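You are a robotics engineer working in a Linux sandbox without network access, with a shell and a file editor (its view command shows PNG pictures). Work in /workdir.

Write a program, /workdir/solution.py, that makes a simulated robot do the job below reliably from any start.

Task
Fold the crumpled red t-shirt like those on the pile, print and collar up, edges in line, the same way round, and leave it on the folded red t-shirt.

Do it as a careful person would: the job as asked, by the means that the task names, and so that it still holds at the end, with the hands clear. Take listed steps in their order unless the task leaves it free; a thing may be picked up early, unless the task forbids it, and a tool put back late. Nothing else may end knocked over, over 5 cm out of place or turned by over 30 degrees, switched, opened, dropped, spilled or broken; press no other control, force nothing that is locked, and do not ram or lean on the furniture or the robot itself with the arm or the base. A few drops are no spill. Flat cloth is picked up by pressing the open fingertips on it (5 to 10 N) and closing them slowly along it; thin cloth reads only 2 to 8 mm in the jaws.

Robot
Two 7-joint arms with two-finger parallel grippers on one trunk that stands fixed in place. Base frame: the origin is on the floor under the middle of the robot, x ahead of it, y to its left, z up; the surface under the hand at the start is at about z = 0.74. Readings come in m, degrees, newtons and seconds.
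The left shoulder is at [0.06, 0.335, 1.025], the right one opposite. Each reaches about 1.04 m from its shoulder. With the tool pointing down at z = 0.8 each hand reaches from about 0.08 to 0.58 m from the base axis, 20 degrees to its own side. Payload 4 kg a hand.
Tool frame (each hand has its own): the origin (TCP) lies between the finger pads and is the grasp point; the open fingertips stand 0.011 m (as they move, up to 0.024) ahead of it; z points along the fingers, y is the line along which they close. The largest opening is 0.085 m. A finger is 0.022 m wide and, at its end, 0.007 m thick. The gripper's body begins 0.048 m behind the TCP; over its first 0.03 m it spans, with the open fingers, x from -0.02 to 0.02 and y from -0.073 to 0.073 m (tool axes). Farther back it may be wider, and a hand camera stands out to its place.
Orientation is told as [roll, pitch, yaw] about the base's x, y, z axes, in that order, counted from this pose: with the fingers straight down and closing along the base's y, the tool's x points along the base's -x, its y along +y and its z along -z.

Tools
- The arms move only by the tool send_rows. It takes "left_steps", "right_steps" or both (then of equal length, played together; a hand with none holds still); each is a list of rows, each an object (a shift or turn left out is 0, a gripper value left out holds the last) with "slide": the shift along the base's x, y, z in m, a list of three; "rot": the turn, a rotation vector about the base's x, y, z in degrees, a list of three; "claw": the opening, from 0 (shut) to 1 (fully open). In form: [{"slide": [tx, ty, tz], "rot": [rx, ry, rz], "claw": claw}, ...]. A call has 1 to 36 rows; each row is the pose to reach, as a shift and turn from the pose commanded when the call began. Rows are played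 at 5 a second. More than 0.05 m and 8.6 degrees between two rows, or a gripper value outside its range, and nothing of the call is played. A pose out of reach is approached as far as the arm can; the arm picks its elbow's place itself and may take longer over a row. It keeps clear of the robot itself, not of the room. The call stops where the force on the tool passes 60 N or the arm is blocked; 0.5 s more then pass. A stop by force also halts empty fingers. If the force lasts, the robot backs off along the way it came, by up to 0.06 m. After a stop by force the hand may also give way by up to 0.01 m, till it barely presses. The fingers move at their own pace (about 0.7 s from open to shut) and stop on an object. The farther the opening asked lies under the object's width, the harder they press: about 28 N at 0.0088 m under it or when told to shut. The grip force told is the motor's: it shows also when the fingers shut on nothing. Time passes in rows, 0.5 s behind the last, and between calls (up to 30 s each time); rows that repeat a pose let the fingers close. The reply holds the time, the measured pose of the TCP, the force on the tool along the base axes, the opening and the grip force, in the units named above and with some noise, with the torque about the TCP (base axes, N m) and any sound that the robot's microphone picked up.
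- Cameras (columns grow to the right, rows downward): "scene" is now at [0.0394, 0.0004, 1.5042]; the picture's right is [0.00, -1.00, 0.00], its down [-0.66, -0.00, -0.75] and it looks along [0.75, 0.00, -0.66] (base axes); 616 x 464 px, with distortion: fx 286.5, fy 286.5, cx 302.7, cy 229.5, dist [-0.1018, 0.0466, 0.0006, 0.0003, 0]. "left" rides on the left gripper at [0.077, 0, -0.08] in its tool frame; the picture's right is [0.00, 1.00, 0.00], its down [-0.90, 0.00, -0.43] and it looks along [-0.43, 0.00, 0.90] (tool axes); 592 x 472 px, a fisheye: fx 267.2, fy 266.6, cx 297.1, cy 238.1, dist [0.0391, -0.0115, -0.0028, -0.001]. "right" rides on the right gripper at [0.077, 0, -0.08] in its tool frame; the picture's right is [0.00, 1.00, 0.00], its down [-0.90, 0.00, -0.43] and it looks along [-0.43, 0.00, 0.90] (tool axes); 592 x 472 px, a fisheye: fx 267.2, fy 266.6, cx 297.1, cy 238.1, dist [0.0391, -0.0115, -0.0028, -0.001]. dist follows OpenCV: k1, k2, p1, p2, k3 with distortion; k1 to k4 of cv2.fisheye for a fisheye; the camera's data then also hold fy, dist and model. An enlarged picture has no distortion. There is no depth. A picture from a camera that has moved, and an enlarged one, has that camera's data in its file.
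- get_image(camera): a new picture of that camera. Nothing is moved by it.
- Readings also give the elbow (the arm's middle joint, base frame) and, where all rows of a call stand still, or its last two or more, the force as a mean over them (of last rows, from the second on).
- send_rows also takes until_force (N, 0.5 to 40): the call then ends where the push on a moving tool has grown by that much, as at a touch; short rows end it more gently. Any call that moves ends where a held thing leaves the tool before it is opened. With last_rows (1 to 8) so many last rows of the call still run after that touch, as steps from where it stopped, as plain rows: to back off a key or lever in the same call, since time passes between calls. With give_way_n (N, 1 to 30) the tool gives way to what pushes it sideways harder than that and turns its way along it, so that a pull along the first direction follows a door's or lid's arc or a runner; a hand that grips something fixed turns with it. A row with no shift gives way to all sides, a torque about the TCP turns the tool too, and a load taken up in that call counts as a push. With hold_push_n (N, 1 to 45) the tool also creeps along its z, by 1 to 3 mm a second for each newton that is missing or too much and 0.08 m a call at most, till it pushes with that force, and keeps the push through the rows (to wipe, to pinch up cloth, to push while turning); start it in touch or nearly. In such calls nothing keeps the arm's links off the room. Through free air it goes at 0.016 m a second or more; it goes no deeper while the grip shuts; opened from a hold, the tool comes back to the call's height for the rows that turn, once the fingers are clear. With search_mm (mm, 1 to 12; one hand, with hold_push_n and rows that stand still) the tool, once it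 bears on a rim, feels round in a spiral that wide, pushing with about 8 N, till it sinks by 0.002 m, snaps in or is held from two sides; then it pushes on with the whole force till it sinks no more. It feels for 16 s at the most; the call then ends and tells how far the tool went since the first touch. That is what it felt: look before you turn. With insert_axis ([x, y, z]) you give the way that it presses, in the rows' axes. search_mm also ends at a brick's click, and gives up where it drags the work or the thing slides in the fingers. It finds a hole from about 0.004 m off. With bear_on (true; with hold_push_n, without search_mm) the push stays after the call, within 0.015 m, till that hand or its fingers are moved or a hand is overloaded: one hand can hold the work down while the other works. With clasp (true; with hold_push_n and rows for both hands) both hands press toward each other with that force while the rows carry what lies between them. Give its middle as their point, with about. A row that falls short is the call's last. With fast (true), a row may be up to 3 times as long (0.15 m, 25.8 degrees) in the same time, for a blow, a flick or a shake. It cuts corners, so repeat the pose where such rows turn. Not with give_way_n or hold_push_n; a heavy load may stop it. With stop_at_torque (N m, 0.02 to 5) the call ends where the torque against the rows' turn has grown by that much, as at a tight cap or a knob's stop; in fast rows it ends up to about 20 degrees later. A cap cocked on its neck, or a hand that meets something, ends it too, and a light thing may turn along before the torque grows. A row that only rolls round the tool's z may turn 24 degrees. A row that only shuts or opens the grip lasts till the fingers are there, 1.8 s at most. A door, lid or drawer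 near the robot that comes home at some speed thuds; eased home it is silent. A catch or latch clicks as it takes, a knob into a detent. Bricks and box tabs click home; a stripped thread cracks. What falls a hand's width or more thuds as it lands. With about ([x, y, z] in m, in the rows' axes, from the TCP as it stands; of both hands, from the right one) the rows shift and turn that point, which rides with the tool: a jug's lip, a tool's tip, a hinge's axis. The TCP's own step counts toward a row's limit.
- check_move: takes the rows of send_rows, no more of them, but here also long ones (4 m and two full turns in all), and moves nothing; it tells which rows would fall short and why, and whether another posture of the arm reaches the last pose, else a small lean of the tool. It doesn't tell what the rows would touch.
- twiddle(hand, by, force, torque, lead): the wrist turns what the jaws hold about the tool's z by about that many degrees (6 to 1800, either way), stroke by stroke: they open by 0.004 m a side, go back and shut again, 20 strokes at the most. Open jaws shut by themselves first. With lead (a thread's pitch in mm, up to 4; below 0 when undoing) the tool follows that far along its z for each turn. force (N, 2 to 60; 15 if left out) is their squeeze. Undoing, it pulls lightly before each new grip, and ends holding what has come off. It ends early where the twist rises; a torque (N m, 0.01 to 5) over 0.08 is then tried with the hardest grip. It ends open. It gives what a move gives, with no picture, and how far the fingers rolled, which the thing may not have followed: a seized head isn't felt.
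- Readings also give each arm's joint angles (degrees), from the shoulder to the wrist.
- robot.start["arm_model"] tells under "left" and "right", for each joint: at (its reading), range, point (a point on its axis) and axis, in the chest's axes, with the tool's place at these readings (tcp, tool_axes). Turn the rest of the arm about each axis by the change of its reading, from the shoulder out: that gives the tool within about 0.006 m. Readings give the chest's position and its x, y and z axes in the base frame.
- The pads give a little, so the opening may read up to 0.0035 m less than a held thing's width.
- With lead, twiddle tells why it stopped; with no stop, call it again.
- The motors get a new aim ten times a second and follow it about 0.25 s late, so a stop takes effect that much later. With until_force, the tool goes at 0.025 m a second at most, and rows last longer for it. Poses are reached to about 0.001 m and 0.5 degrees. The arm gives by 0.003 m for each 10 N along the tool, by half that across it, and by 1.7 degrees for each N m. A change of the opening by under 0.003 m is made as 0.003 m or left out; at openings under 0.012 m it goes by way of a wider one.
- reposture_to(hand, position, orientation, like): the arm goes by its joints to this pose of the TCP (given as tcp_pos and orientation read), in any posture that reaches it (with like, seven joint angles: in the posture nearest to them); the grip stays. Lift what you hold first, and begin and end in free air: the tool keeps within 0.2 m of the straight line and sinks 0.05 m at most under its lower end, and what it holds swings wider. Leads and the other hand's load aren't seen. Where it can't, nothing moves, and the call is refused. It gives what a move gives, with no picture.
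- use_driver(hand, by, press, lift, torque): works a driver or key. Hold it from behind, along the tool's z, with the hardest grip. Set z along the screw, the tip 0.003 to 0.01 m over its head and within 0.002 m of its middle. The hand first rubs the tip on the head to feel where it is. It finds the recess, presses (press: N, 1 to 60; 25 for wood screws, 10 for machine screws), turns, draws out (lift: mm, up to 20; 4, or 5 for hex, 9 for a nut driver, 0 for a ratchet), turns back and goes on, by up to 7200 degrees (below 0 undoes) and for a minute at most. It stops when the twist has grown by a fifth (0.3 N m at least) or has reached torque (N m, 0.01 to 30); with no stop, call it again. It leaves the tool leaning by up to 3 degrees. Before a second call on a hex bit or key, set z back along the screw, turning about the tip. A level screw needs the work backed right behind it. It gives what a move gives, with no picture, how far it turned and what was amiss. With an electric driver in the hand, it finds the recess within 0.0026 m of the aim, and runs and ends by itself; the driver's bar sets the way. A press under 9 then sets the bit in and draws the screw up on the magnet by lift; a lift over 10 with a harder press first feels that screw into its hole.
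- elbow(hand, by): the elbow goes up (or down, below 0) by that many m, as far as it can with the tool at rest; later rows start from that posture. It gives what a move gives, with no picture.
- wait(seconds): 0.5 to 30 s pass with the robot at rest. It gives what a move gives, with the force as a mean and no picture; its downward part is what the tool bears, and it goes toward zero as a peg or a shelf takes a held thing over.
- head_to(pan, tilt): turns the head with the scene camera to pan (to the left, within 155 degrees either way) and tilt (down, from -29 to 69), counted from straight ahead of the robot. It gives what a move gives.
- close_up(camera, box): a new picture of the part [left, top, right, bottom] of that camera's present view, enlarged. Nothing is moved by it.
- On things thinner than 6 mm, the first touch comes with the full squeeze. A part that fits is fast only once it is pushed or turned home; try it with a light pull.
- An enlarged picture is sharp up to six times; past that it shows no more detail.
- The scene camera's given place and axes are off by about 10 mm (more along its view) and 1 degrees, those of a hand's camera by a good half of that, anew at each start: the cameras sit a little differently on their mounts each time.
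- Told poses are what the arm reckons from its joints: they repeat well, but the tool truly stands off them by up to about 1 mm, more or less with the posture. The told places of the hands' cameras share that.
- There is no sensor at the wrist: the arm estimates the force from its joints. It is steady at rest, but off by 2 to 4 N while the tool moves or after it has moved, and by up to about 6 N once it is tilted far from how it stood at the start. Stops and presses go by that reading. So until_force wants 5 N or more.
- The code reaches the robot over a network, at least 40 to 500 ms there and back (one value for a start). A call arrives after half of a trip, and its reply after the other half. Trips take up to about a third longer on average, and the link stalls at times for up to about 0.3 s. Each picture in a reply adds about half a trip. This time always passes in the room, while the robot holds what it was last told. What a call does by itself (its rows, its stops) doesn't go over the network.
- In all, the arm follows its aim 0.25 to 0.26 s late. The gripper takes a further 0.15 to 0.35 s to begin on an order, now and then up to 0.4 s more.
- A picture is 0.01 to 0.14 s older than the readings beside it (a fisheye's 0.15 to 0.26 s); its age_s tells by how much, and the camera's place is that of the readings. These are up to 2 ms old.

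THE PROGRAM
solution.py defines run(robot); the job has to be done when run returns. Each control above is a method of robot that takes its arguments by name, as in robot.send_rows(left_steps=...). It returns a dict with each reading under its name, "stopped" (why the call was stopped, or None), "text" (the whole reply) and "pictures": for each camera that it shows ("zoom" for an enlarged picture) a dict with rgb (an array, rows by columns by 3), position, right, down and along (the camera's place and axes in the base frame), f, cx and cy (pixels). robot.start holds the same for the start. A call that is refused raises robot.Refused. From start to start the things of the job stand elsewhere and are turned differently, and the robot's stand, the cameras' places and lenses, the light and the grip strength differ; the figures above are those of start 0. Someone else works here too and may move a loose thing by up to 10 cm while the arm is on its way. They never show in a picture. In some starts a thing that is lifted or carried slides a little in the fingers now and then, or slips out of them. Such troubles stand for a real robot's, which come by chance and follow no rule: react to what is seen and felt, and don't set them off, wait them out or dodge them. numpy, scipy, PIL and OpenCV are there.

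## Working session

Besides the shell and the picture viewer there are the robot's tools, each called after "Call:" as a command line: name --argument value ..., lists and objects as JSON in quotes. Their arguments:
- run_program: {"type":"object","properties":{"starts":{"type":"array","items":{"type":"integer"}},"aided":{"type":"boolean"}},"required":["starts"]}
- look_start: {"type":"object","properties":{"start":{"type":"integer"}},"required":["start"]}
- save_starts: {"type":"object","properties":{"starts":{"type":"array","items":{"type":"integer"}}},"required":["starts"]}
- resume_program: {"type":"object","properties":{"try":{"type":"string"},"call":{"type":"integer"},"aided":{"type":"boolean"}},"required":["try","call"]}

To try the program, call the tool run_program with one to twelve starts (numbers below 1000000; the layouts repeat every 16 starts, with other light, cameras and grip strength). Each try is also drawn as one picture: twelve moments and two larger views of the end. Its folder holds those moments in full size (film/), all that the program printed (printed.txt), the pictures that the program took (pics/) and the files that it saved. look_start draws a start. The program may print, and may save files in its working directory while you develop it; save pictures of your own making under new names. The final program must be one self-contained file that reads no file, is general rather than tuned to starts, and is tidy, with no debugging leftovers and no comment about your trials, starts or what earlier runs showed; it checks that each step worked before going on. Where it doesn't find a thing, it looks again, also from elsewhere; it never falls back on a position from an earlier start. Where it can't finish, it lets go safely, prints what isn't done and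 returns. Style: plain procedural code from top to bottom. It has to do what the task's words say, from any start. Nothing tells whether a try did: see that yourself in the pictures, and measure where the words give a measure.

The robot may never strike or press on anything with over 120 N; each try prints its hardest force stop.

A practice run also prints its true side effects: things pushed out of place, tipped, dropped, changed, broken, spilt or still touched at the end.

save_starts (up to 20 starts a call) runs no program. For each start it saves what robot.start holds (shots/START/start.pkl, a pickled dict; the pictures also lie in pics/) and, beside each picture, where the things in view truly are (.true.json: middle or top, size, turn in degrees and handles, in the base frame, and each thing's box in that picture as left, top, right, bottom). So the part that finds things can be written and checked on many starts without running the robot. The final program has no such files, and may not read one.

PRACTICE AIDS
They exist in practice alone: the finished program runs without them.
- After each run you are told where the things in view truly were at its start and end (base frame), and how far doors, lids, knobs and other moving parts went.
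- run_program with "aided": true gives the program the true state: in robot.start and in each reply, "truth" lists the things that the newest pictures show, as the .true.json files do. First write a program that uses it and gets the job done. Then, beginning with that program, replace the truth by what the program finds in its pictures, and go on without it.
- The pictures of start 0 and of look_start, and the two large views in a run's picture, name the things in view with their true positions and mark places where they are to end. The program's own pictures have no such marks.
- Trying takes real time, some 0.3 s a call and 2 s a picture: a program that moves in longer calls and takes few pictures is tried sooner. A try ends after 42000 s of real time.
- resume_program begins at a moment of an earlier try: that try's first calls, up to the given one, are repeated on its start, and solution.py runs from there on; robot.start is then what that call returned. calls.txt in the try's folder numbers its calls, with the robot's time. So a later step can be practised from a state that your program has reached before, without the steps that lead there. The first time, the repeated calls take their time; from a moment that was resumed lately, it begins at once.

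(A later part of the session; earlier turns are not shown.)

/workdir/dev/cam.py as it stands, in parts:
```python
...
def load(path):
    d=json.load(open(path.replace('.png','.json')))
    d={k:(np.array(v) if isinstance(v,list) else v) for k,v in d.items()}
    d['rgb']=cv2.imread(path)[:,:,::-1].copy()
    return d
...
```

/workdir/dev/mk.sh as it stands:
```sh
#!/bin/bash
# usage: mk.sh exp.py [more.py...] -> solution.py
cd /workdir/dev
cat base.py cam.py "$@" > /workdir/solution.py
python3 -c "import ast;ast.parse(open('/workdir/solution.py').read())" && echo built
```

Call:
run_program --starts '[1,7,4]' --aided true

```text
start 1: the program ran to its end; ended at 13 s after 11 calls; force stops 0; side effects: none; picture: runs/003_start1/film.png
truly, at the start (base frame, m): red pile top [0.516, 0.32, 0.794], turned -90.0 degrees; red t-shirt middle [0.579, -0.314, 0.766], its own corners (two of the hem, then the upper outer ends) [[0.578, -0.333, 0.741], [0.622, -0.283, 0.741], [0.65, -0.251, 0.745], [0.529, -0.399, 0.741]], the middle of its top edge [0.688, -0.278, 0.741], 24% lying open; folded red t-shirt middle [0.511, 0.315, 0.783], turned -89.0 degrees; folded red t-shirt middle [0.521, 0.319, 0.762], turned -91.0 degrees; shirt board middle [0.516, 0.32, 0.746], turned -90.0 degrees
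truly, at the end (base frame, m): red pile top [0.516, 0.32, 0.794], turned -90.0 degrees; red t-shirt middle [0.579, -0.314, 0.766], its own corners (two of the hem, then the upper outer ends) [[0.578, -0.333, 0.741], [0.622, -0.283, 0.741], [0.65, -0.251, 0.745], [0.529, -0.399, 0.741]], the middle of its top edge [0.688, -0.278, 0.741], 24% lying open; folded red t-shirt middle [0.511, 0.315, 0.783], turned -89.0 degrees; folded red t-shirt middle [0.521, 0.319, 0.762], turned -91.0 degrees; shirt board middle [0.516, 0.32, 0.746], turned -90.0 degrees
=[0.5129, -0.3803, 0.8714] o=[0.0, -0.1, 53.9] F=[1.4, -2.9, 3.3] w=0.0512 g=0 q=[-41, 89, -117, 98, 85, 116, 175]
     ! right hand out of reach, approached as far as the arm can: row 1 (row 1: joint 6, 7 at its end (1 is at the shoulder); short by 0.01 m and 0.0 degrees)
[touch] t=6.5 real=5 stop=None
     l p=[0.4823, 0.326, 0.96] o=[0.0, -0.1, 0.0] F=[-0.5, -1.2, 0.5] w=0.0853 g=0 q=[-23, 23, -33, 97, 14, 62, 165]
     r p=[0.5138, -0.3824, 0.8577] o=[0.0, -0.1, 53.4] F=[0.9, -2.1, 2.1] w=0.0512 g=0 q=[-40, 92, -117, 98, 87, 117, 175]
     ! right hand out of reach, approached as far as the arm can: row 4 (row 4: joint 6, 7 at its end (1 is at the shoulder); short by 0.006 m and 0.0 degrees)
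[pinch] t=9.3 real=7 stop=None
     l p=[0.4823, 0.3261, 0.96] o=[0.0, -0.1, 0.0] F=[-0.7, -0.9, 0.4] w=0.0853 g=0 q=[-23, 23, -33, 97, 14, 62, 165]
     r p=[0.5138, -0.3825, 0.8522] o=[-0.1, 0.0, 53.4] F=[1.3, -2.3, 2.6] w=0.0000 g=27 q=[-41, 92, -117, 99, 88, 117, 175]
   truth {'name': 'red t-shirt', 'centre': [0.579, -0.314, 0.766], 'corners': [[0.485, -0.278, 0.771], [0.522, -0.436, 0.747], [0.694, -0.312, 0.748], [0.578, -0.197, 0.745]], 'top_z': 0.813, 'own_corners': [[0.578, -0.333, 0.741], [0.622, -0.283, 0.741], [0.65, -0.251, 0.745], [0.529, -0.399, 0.741]], 'lies_open': 0.24, 'neck': [0.688, -0.278, 0.741]}
[lift] t=10.7 real=9 stop=None
     l p=[0.4823, 0.3261, 0.96] o=[0.0, -0.1, 0.0] F=[-0.1, -1.1, -0.1] w=0.0853 g=0 q=[-23, 23, -33, 97, 14, 62, 165]
     r p=[0.5145, -0.3849, 0.8632] o=[-0.7, 0.1, 53.1] F=[1.5, -3.3, 2.1] w=0.0000 g=27 q=[-41, 90, -117, 98, 87, 117, 175]
     ! right hand out of reach, approached as far as the arm can: row 1 (row 1: joint 6, 7 at its end (1 is at the shoulder); short by 0.024 m and 0.0 degrees)
   truth {'name': 'red t-shirt', 'centre': [0.579, -0.314, 0.766], 'corners': [[0.485, -0.278, 0.771], [0.522, -0.436, 0.747], [0.694, -0.312, 0.748], [0.578, -0.197, 0.745]], 'top_z': 0.813, 'own_corners': [[0.578, -0.333, 0.741], [0.622, -0.283, 0.741], [0.65, -0.251, 0.745], [0.529, -0.399, 0.741]], 'lies_open': 0.24, 'neck': [0.688, -0.278, 0.741]}
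   truth {'name': 'red t-shirt', 'centre': [0.579, -0.314, 0.766], 'corners': [[0.485, -0.278, 0.771], [0.522, -0.436, 0.747], [0.694, -0.312, 0.748], [0.578, -0.197, 0.745]], 'top_z': 0.813, 'own_corners': [[0.578, -0.333, 0.741], [0.622, -0.283, 0.741], [0.65, -0.251, 0.745], [0.529, -0.399, 0.741]], 'lies_open': 0.24, 'neck': [0.688, -0.278, 0.741]}
wall 1798829881.238267

start 7: the program ran to its end; ended at 13 s after 11 calls; force stops 0; side effects: none; picture: runs/003_start7/film.png
truly, at the start (base frame, m): red pile top [0.566, 0.37, 0.794], turned -90.0 degrees; red t-shirt middle [0.526, -0.3, 0.766], its own corners (two of the hem, then the upper outer ends) [[0.523, -0.318, 0.741], [0.572, -0.272, 0.741], [0.602, -0.243, 0.745], [0.469, -0.38, 0.741]], the middle of its top edge [0.638, -0.273, 0.741], 24% lying open; folded red t-shirt middle [0.561, 0.365, 0.783], turned -89.0 degrees; folded red t-shirt middle [0.571, 0.369, 0.762], turned -91.0 degrees; shirt board middle [0.566, 0.37, 0.746], turned -90.0 degrees
truly, at the end (base frame, m): red pile top [0.566, 0.37, 0.794], turned -90.0 degrees; red t-shirt middle [0.526, -0.3, 0.766], its own corners (two of the hem, then the upper outer ends) [[0.523, -0.318, 0.741], [0.572, -0.272, 0.741], [0.602, -0.243, 0.745], [0.469, -0.38, 0.741]], the middle of its top edge [0.638, -0.273, 0.741], 24% lying open; folded red t-shirt middle [0.561, 0.365, 0.783], turned -89.0 degrees; folded red t-shirt middle [0.571, 0.369, 0.762], turned -91.0 degrees; shirt board middle [0.566, 0.37, 0.746], turned -90.0 degrees
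  r p=[0.4679, -0.3901, 0.8126] o=[0.1, 0.4, 58.4] F=[0.6, -1.0, -0.6] w=0.0512 g=0 q=[-45, 97, -116, 109, 88, 117, 175]
     ! right hand out of reach, approached as far as the arm can: row 4 (row 4: joint 6, 7 at its end (1 is at the shoulder); short by 0.012 m and 0.0 degrees)
[touch] t=7.5 real=6 stop=None
     l p=[0.4486, 0.4227, 1.0401] o=[0.0, 0.0, 0.0] F=[0.2, 0.1, -1.7] w=0.0853 g=0 q=[-57, 25, -64, 90, 23, 78, 170]
     r p=[0.467, -0.3911, 0.8033] o=[0.0, 0.4, 58.4] F=[0.3, -1.5, -1.0] w=0.0512 g=0 q=[-45, 98, -115, 110, 89, 116, 175]
     ! right hand out of reach, approached as far as the arm can: row 3 (row 3: joint 6, 7 at its end (1 is at the shoulder); short by 0.006 m and 0.0 degrees)
[pinch] t=9.1 real=9 stop=None
     l p=[0.4486, 0.4227, 1.0402] o=[0.0, 0.0, 0.0] F=[0.2, 0.1, -1.7] w=0.0853 g=0 q=[-57, 25, -64, 90, 23, 78, 170]
     r p=[0.4668, -0.3911, 0.8097] o=[0.0, 0.4, 58.0] F=[0.5, 0.0, -2.0] w=0.0000 g=19 q=[-45, 97, -114, 110, 88, 115, 175]
   truth {'name': 'red t-shirt', 'centre': [0.526, -0.3, 0.766], 'corners': [[0.435, -0.256, 0.771], [0.459, -0.416, 0.747], [0.64, -0.308, 0.748], [0.536, -0.183, 0.745]], 'top_z': 0.813, 'own_corners': [[0.523, -0.318, 0.741], [0.572, -0.272, 0.741], [0.602, -0.243, 0.745], [0.469, -0.38, 0.741]], 'lies_open': 0.24, 'neck': [0.638, -0.273, 0.741]}
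[lift] t=10.8 real=11 stop=None
     l p=[0.4485, 0.4227, 1.0402] o=[0.0, 0.0, 0.0] F=[0.2, 0.2, -2.2] w=0.0853 g=0 q=[-57, 25, -64, 90, 23, 78, 170]
     r p=[0.469, -0.3925, 0.9153] o=[0.0, 0.4, 58.0] F=[0.1, -1.1, -0.6] w=0.0000 g=18 q=[-45, 83, -119, 102, 76, 117, 175]
     ! right hand out of reach, approached as far as the arm can: row 4 (row 4: joint 6, 7 at its end (1 is at the shoulder); short by 0.036 m and 0.0 degrees)
   truth {'name': 'red t-shirt', 'centre': [0.526, -0.3, 0.766], 'corners': [[0.435, -0.256, 0.771], [0.459, -0.416, 0.747], [0.64, -0.308, 0.748], [0.536, -0.183, 0.745]], 'top_z': 0.813, 'own_corners': [[0.523, -0.318, 0.741], [0.572, -0.272, 0.741], [0.602, -0.243, 0.745], [0.469, -0.38, 0.741]], 'lies_open': 0.24, 'neck': [0.638, -0.273, 0.741]}
   truth {'name': 'red t-shirt', 'centre': [0.526, -0.3, 0.766], 'corners': [[0.435, -0.256, 0.771], [0.459, -0.416, 0.747], [0.64, -0.308, 0.748], [0.536, -0.183, 0.745]], 'top_z': 0.813, 'own_corners': [[0.523, -0.318, 0.741], [0.572, -0.272, 0.741], [0.602, -0.243, 0.745], [0.469, -0.38, 0.741]], 'lies_open': 0.24, 'neck': [0.638, -0.273, 0.741]}
wall 1798829883.7673001

start 4: the program ran to its end; ended at 12 s after 11 calls; force stops 0; side effects: none; picture: runs/003_start4/film.png
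truly, at the start (base frame, m): red pile top [0.565, 0.364, 0.794], turned -92.0 degrees; red t-shirt middle [0.601, -0.26, 0.766], its own corners (two of the hem, then the upper outer ends) [[0.597, -0.279, 0.741], [0.649, -0.237, 0.741], [0.682, -0.21, 0.745], [0.538, -0.336, 0.741]], the middle of its top edge [0.715, -0.244, 0.741], 24% lying open; folded red t-shirt middle [0.56, 0.36, 0.783], turned -90.0 degrees; folded red t-shirt middle [0.57, 0.362, 0.762], turned -93.0 degrees; shirt board middle [0.565, 0.364, 0.746], turned -92.0 degrees
truly, at the end (base frame, m): red pile top [0.565, 0.364, 0.794], turned -92.0 degrees; red t-shirt middle [0.601, -0.26, 0.766], its own corners (two of the hem, then the upper outer ends) [[0.597, -0.279, 0.741], [0.649, -0.237, 0.741], [0.682, -0.21, 0.745], [0.538, -0.336, 0.741]], the middle of its top edge [0.715, -0.244, 0.741], 24% lying open; folded red t-shirt middle [0.56, 0.36, 0.783], turned -90.0 degrees; folded red t-shirt middle [0.57, 0.362, 0.762], turned -93.0 degrees; shirt board middle [0.565, 0.364, 0.746], turned -92.0 degrees
   r p=[0.5358, -0.3478, 0.821] o=[0.0, 0.0, 54.4] F=[-1.0, 1.0, -0.8] w=0.0512 g=0 q=[-35, 96, -116, 96, 94, 117, 175]
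     ! right hand out of reach, approached as far as the arm can: row 3 (row 3: joint 6, 7 at its end (1 is at the shoulder); short by 0.009 m and 0.0 degrees)
[touch] t=6.6 real=6 stop=None
     l p=[0.4725, 0.4068, 1.01] o=[0.0, 0.0, -0.1] F=[0.3, -1.0, -1.1] w=0.0853 g=0 q=[-46, 25, -53, 91, 21, 73, 170]
     r p=[0.5351, -0.35, 0.8058] o=[-0.1, 0.1, 53.8] F=[-0.5, 1.2, 0.7] w=0.0512 g=0 q=[-38, 92, -108, 97, 90, 108, 175]
     ! right hand out of reach, approached as far as the arm can: row 4 (row 4: joint 7 at its end (1 is at the shoulder); short by 0.004 m and 0.0 degrees)
[pinch] t=8.3 real=8 stop=None
     l p=[0.4725, 0.4068, 1.01] o=[0.0, 0.0, -0.1] F=[0.6, -0.7, -1.1] w=0.0853 g=0 q=[-46, 25, -53, 91, 21, 73, 170]
     r p=[0.5349, -0.3495, 0.8117] o=[0.3, 0.3, 53.9] F=[-0.1, 0.6, -1.6] w=0.0000 g=36 q=[-38, 92, -108, 96, 89, 109, 175]
   truth {'name': 'red t-shirt', 'centre': [0.601, -0.26, 0.766], 'corners': [[0.514, -0.209, 0.771], [0.525, -0.371, 0.747], [0.714, -0.278, 0.748], [0.621, -0.145, 0.745]], 'top_z': 0.813, 'own_corners': [[0.597, -0.279, 0.741], [0.649, -0.237, 0.741], [0.682, -0.21, 0.745], [0.538, -0.336, 0.741]], 'lies_open': 0.24, 'neck': [0.715, -0.244, 0.741]}
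[lift] t=10.1 real=10 stop=None
     l p=[0.4725, 0.4069, 1.01] o=[0.0, 0.0, -0.1] F=[0.2, -0.4, -1.6] w=0.0853 g=0 q=[-46, 25, -53, 91, 21, 73, 170]
     r p=[0.5365, -0.3495, 0.9154] o=[0.3, 0.1, 53.3] F=[-0.7, 1.3, -1.8] w=0.0000 g=36 q=[-35, 84, -117, 90, 83, 117, 175]
     ! right hand out of reach, approached as far as the arm can: row 4 (row 4: joint 6, 7 at its end (1 is at the shoulder); short by 0.035 m and 0.0 degrees)
   truth {'name': 'red t-shirt', 'centre': [0.601, -0.26, 0.766], 'corners': [[0.514, -0.209, 0.771], [0.525, -0.371, 0.747], [0.714, -0.278, 0.748], [0.621, -0.145, 0.745]], 'top_z': 0.813, 'own_corners': [[0.597, -0.279, 0.741], [0.649, -0.237, 0.741], [0.682, -0.21, 0.745], [0.538, -0.336, 0.741]], 'lies_open': 0.24, 'neck': [0.715, -0.244, 0.741]}
   truth {'name': 'red t-shirt', 'centre': [0.601, -0.26, 0.766], 'corners': [[0.514, -0.209, 0.771], [0.525, -0.371, 0.747], [0.714, -0.278, 0.748], [0.621, -0.145, 0.745]], 'top_z': 0.813, 'own_corners': [[0.597, -0.279, 0.741], [0.649, -0.237, 0.741], [0.682, -0.21, 0.745], [0.538, -0.336, 0.741]], 'lies_open': 0.24, 'neck': [0.715, -0.244, 0.741]}
wall 1798829882.6812012
```

```bash
cd /workdir/dev && cat > kin.py <<'EOF'
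import numpy as np, pickle
from scipy.spatial.transform import Rotation
from scipy.optimize import least_squares
DOWN = np.diag([-1.0, 1.0, -1.0])
def turn(yaw=0.0, pitch=0.0, roll=0.0):
    return Rotation.from_euler('xyz', [roll, pitch, yaw], degrees=True)
st=pickle.load(open('/workdir/shots/0/start.pkl','rb'))
M=st['arm_model']; CH=np.array(st['chest position'])
def rot(a,t):
    K=np.array([[0,-a[2],a[1]],[a[2],0,-a[0]],[-a[1],a[0],0]])
    return np.eye(3)+np.sin(t)*K+(1-np.cos(t))*K@K
def fk(h,q,full=False):
    m=M[h]; R=np.eye(3); t=np.zeros(3); pts=[];ax=[]
    for i in range(7):
        a=np.array(m['axis'][i]); a=a/np.linalg.norm(a); p=np.array(m['point'][i])
        pts.append(R@p+t+CH); ax.append(R@a)
        Ri=rot(a,np.radians(q[i]-m['at'][i]))
        t=t+R@(p-Ri@p); R=R@Ri
    P=R@np.array(m['tcp'])+t+CH; A=R@np.array(m['tool_axes']).T
    return (P,A,np.array(pts),np.array(ax)) if full else (P,A)
def ik(h,p,r,q0,it=60,margin=2):
    lim=np.array(M[h]['range'],float); q=np.array(q0,float); T=r.as_matrix()@DOWN
    for _ in range(it):
        P,A,pts,ax=fk(h,q,True)
        e=np.r_[p-P,0.3*Rotation.from_matrix(T@A.T).as_rotvec()]
        if np.linalg.norm(e)<1e-3: break
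        J=np.vstack([np.cross(ax,P-pts).T,0.3*ax.T])
        free=np.ones(7,bool)
        for k in range(3):
            Jf=J*free
            dq=np.degrees(Jf.T@np.linalg.solve(Jf@Jf.T+1e-3*np.eye(6),e))
            dq*=min(1,15/np.abs(dq).max())
            bad=((q+dq<lim[:,0]+margin)|(q+dq>lim[:,1]-margin))&free
            if not bad.any(): break
            q[bad]=np.clip(q+dq,lim[:,0]+margin,lim[:,1]-margin)[bad]
            free&=~bad
        q=np.clip(q+dq*free,lim[:,0]+margin,lim[:,1]-margin)
    return q,np.linalg.norm(e)
if __name__=='__main__':
    print(fk('right',[-20.8, 55.1, -39.9, 90.0, 42.8, 51.0, 145.0]))
    for h,q0 in (('right',[10,30,0,90,0,60,90]),('left',[10,30,0,90,0,60,90])):
        print(h,fk(h,q0,True)[:3])
    for name,z,r in (('down',0.75,turn(-90)),('down',1.1,turn(-90)),('down',1.2,turn(-90)),('p45',0.75,turn(0,-45)*turn(-90)),('p45',1.3,turn(0,-45)*turn(-90)),('p45',1.4,turn(0,-45)*turn(-90)),('p90',1.4,turn(0,-90)*turn(-90))):
        print(name,z)
        for x in np.arange(1.0,0.15,-0.1):
            s=''
            for y in np.arange(0.6,-0.61,-0.1):
                a=np.degrees(np.arctan2(y+0.335,x-0.06))
                q,e=ik('right',np.array([x,y,z]),r,[a,30,0,90,0,50,60])
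                s+=' #' if e<2e-3 else ' .'
            print('%.1f'%x,s)
EOF
python3 kin.py
```

```text
(array([ 0.57850814, -0.31372991,  0.76477075]), array([[-0.9999982 ,  0.00106868,  0.00163062],
       [ 0.00106473,  0.99999776, -0.00214567],
       [-0.00163313, -0.00214401, -0.99999705]]))
right (array([ 0.53515286, -0.2450362 ,  0.92235303]), array([[-1.73628997e-01,  9.84811828e-01, -5.37043408e-05],
       [ 9.84811234e-01,  1.73628658e-01,  5.47538294e-05],
       [ 6.30267742e-05, -4.34618065e-05, -1.00000068e+00]]), array([[ 0.0601    , -0.3302    ,  0.8963    ],
       [ 0.06101087, -0.33549814,  1.0247    ],
       [ 0.16572415, -0.32349725,  1.20685246],
       [ 0.26823741, -0.29898968,  1.38906431],
       [ 0.44491717, -0.26132442,  1.28482679],
       [ 0.53520954, -0.24520015,  1.23185336],
       [ 0.53510997, -0.24500907,  1.0644532 ]]))
left (array([0.53513836, 0.24464366, 0.92244288]), array([[-1.73651501e-01, -9.84807331e-01,  4.28295645e-05],
       [-9.84807512e-01,  1.73651143e-01, -2.67635168e-05],
       [ 1.89994866e-05, -4.69863656e-05, -1.00000040e+00]]), array([[0.0601    , 0.3298    , 0.8963    ],
       [0.06101759, 0.33513648, 1.0247    ],
       [0.16574296, 0.32309046, 1.20686899],
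       [0.26816842, 0.29854056, 1.38906994],
       [0.44485937, 0.26090052, 1.28488992],
       [0.53518083, 0.24480993, 1.23194299],
       [0.53517246, 0.24462655, 1.06444294]]))
down 0.75
1.0  . . . . . . . . . . . . .
0.9  . . . . . . . . . . . . .
0.8  . . . . . . . . . . . . .
0.7  . . . . . . # # # # # # #
0.6  . . . . . # # # # # # # #
0.5  . . . . # # # # # # # # #
0.4  . . . # # # # # # # # # #
0.3  . . . # # # # # # . # # #
0.2  . . . # # # # # . . . . #
down 1.1
1.0  . . . . . . . . . . . . .
0.9  . . . . . . . . . . . . .
0.8  . . . . . . . . . . . . .
0.7  . . . . . . . . . . . . .
0.6  . . . . . . . # # # # # #
0.5  . . . . . # # # # # # # #
0.4  . . . . . # # # # # # # #
0.3  . . . . # # # # # # # # #
0.2  . . . . # # # # # # # # #
down 1.2
1.0  . . . . . . . . . . . . .
0.9  . . . . . . . . . . . . .
0.8  . . . . . . . . . . . . .
0.7  . . . . . . . . . . . . .
0.6  . . . . . . . . . . . . .
0.5  . . . . . . . # # # # # #
0.4  . . . . . . # # # # # # #
0.3  . . . . . # # # # # # # #
0.2  . . . . . # # # # # # # #
p45 0.75
1.0  . . . . . . . . # # # . .
0.9  . . . . . . # # # # # # #
0.8  . . . . . # # # # # # # #
0.7  . . . . # # # # # # # # #
0.6  . . . # # # # # # # # # #
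0.5  . . . # # # # # # . . # #
0.4  . . . # # # # # . . . . #
0.3  . . # # # # # . . . . . #
0.2  . . # # # # # . . . . . #
p45 1.3
1.0  . . . . . . . . . . . . .
0.9  . . . . . . . . . . . . .
0.8  . . . . . . . . # # # . .
0.7  . . . . . . # # # # # # #
0.6  . . . . . # # # # # # # #
0.5  . . . . . # # # # # # # #
0.4  . . . . # # # # # # # # #
0.3  . . . . # # # # # # # # #
0.2  . . . . # # # # # # # # #
p45 1.4
1.0  . . . . . . . . . . . . .
0.9  . . . . . . . . . . . . .
0.8  . . . . . . . . . . . . .
0.7  . . . . . . . . . # # . .
0.6  . . . . . . . # # # # # #
0.5  . . . . . . # # # # # # #
0.4  . . . . . . # # # # # # #
0.3  . . . . . . # # # # # # #
0.2  . . . . . . # # # # # # #
p90 1.4
1.0  . . . . . . . . . # . . .
0.9  . . . . . . # # # # # # #
0.8  . . . . . # # # # # # # #
0.7  . . . . # # # # # # # # #
0.6  . . . . # # # # # # # # #
0.5  . . . . # # # # # # # # #
0.4  . . . # # # # # # # # # #
0.3  . . . # # # # # # # # # #
0.2  . . . . # # # # # # # # #
```

```bash
cd /workdir/dev && cat > base.py <<'EOF'
import time
import numpy as np
import cv2
from scipy.spatial.transform import Rotation

DOWN = np.diag([-1.0, 1.0, -1.0])
SIDE = {'left': 1, 'right': -1}
S = {}


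def pose(x, y, z, yaw=0.0, lean=(0.0, 0.0), claw=np.nan):
    return np.array([x, y, z, yaw, lean[0], lean[1], claw], float)


def rot_of(p):
    return Rotation.from_rotvec([p[5], -p[4], 0], degrees=True) * Rotation.from_euler('z', p[3] + 180, degrees=True)


def measured(h, near=0.0):
    r = S['last']
    R = Rotation.from_euler('xyz', r[h + '_orientation'], degrees=True)
    z = R.apply([0, 0, -1])
    s = np.hypot(z[0], z[1])
    lean = z[:2] / max(s, 1e-9) * np.degrees(np.arctan2(s, -z[2]))
    yaw = (Rotation.from_rotvec([lean[1], -lean[0], 0], degrees=True).inv() * R).as_euler('xyz', degrees=True)[2] - 180
    yaw = near + (yaw - near + 180) % 360 - 180
    return pose(*r[h + '_tcp_pos'], yaw, lean)


def init(robot):
    S['robot'] = robot
    S['cmd'] = {}
    S['t0'] = time.time()
    take(robot.start)
    for h in SIDE:
        q = robot.start[h + '_joint angles']
        p = robot.start[h + '_tcp_pos']
        az = np.degrees(np.arctan2(p[1] - 0.335 * SIDE[h], p[0] - 0.06))
        S['cmd'][h] = measured(h, az - SIDE[h] * q[6])


def take(reply):
    S['last'] = reply
    return reply


def status(tag='', hands=('left', 'right')):
    r = S['last']
    s = '[%s] t=%.1f real=%.0f stop=%s' % (tag, r['t'], time.time() - S['t0'], r.get('stopped'))
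    for h in hands:
        s += '\n     %s %s F=%s w=%.4f g=%.0f q=%s' % (h[0], ' '.join(['%.3f' % v for v in measured(h)[:3]] + ['%.0f' % v for v in measured(h)[3:6]]), r[h + '_ft_force'], r[h + '_gripper_width'], r[h + '_gripper_force'], [int(a) for a in r[h + '_joint angles']])
    known = ('t:', 'left_', 'right_', 'chest', 'head pan', 'right joints allow', 'left joints allow')
    for line in r['text'].split('\n'):
        if line and not line.startswith(known):
            s += '\n     ! ' + line
    print(s, flush=True)


def truth(name='red t-shirt'):
    for t in S['last'].get('truth') or []:
        if t['name'] == name:
            return t


def play(paths, tag='', **kw):
    n = max(len(p) for p in paths.values())
    for a in range(0, n, 36):
        args = {}
        for h, path in paths.items():
            path = list(path) + [path[-1]] * (n - len(path))
            p0 = S['cmd'][h]
            rows = []
            for p in path[a:a + 36]:
                row = {'slide': (p[:3] - p0[:3]).tolist(), 'rot': (rot_of(p) * rot_of(p0).inv()).as_rotvec(degrees=True).tolist()}
                if not np.isnan(p[6]):
                    row['claw'] = float(np.clip(p[6], 0, 1))
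                rows.append(row)
            args[h + '_steps'] = rows
            S['cmd'][h] = np.r_[p[:6], np.nan]
        reply = take(S['robot'].send_rows(**args, **kw))
        for h in paths:
            p = measured(h, S['cmd'][h][3])
            if reply['stopped'] or 'hold_push_n' in kw or 'out of reach' in reply['text'] or np.linalg.norm(p[:3] - S['cmd'][h][:3]) > 0.012:
                S['cmd'][h] = p
        status(tag, list(paths))
        if reply['stopped'] or 'out of reach' in reply['text']:
            break
    return reply


def at(h, dx=0.0, dy=0.0, dz=0.0, claw=np.nan):
    p = S['cmd'][h].copy()
    p[:3] += [dx, dy, dz]
    p[6] = claw
    return p


def move(step=0.045, ang=8.0, tag='', hold=0, **kw):
    ways = {h: kw.pop(h) for h in SIDE if h in kw}
    ways = {h: (w if isinstance(w, list) else [w]) for h, w in ways.items()}
    cur = {h: S['cmd'][h] for h in ways}
    paths = {h: [] for h in ways}
    for k in range(max(len(w) for w in ways.values())):
        goal = {h: w[min(k, len(w) - 1)] for h, w in ways.items()}
        n = 1
        for h, p in goal.items():
            d = p - cur[h]
            n = max(n, int(np.ceil(np.linalg.norm(d[:3]) / step)), int(np.ceil(np.linalg.norm(d[3:6]) / ang)))
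        for h, p in goal.items():
            for i in range(1, n + 1):
                paths[h].append(np.r_[cur[h][:6] + (p[:6] - cur[h][:6]) * i / n, p[6]])
            cur[h] = p
    for h in paths:
        paths[h] += [paths[h][-1]] * hold
    return play(paths, tag=tag, **kw)


def snap(cam):
    r = take(S['robot'].get_image(camera=cam))
    t = truth()
    if t:
        print('   truth', cam, 'own', t.get('own_corners'), 'neck', t.get('neck'), 'open', t.get('lies_open'), 'top', t.get('top_z'), flush=True)
    return r['pictures'][cam]


def zoom(cam, box):
    return take(S['robot'].close_up(camera=cam, box=[int(b) for b in box]))['pictures']['zoom']


def head(pan, tilt):
    take(S['robot'].head_to(pan=pan, tilt=tilt))


def fold180(a, near=0.0):
    return near + (a - near + 90) % 180 - 90

EOF
cat > e2.py <<'EOF'
def run(robot):
    init(robot)
    print('wall', time.time())
    t = truth()
    c = np.array(t['centre'])
    pile = truth('red pile')['top']
    variant = int(round(c[0] * 1000))
    tip = np.array(t['corners'][1])
    if variant in (601, 544):
        tip = np.array(t['corners'][2])
    d = (c - tip)[:2]; d /= np.linalg.norm(d)
    g = np.array([*(tip[:2] + d * 0.02), 0.0])
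    yaw = fold180(np.degrees(np.arctan2(d[1], d[0])))
    print('variant', variant, 'yaw', yaw)
    move(left=pose(pile[0] + 0.03, pile[1], 0.92, 0), right=pose(g[0], g[1], 0.86, yaw, claw=0.6), tag='above', fast=True, step=0.1, ang=22)
    snap('left'); snap('right')
    move(right=pose(g[0], g[1], 0.775, yaw), left=pose(0.4, 0.45, 1.1), tag='near')
    move(right=pose(g[0], g[1], 0.74, yaw), step=0.005, until_force=6, tag='touch')
    if variant in (579, 601):
        play({'right': [at('right', claw=cl) for cl in (0.5, 0.4, 0.3, 0.2, 0.1, 0, 0, 0)]}, hold_push_n=7, tag='pinch')
    else:
        play({'right': [at('right', dz=z, claw=cl) for cl, z in ((0.4, 0.001), (0.2, 0.002), (0, 0.003), (0, 0.003), (0, 0.003))]}, tag='pinch')
    snap('right')
    move(right=[pose(g[0], g[1], 0.95, yaw), pose(0.55, -0.15, 1.40, 0, (60, 10))], tag='lift')
    head(-15, 35)
    snap('scene'); snap('right')
    print('wall', time.time())
EOF
./mk.sh e2.py
```

```text
built
```

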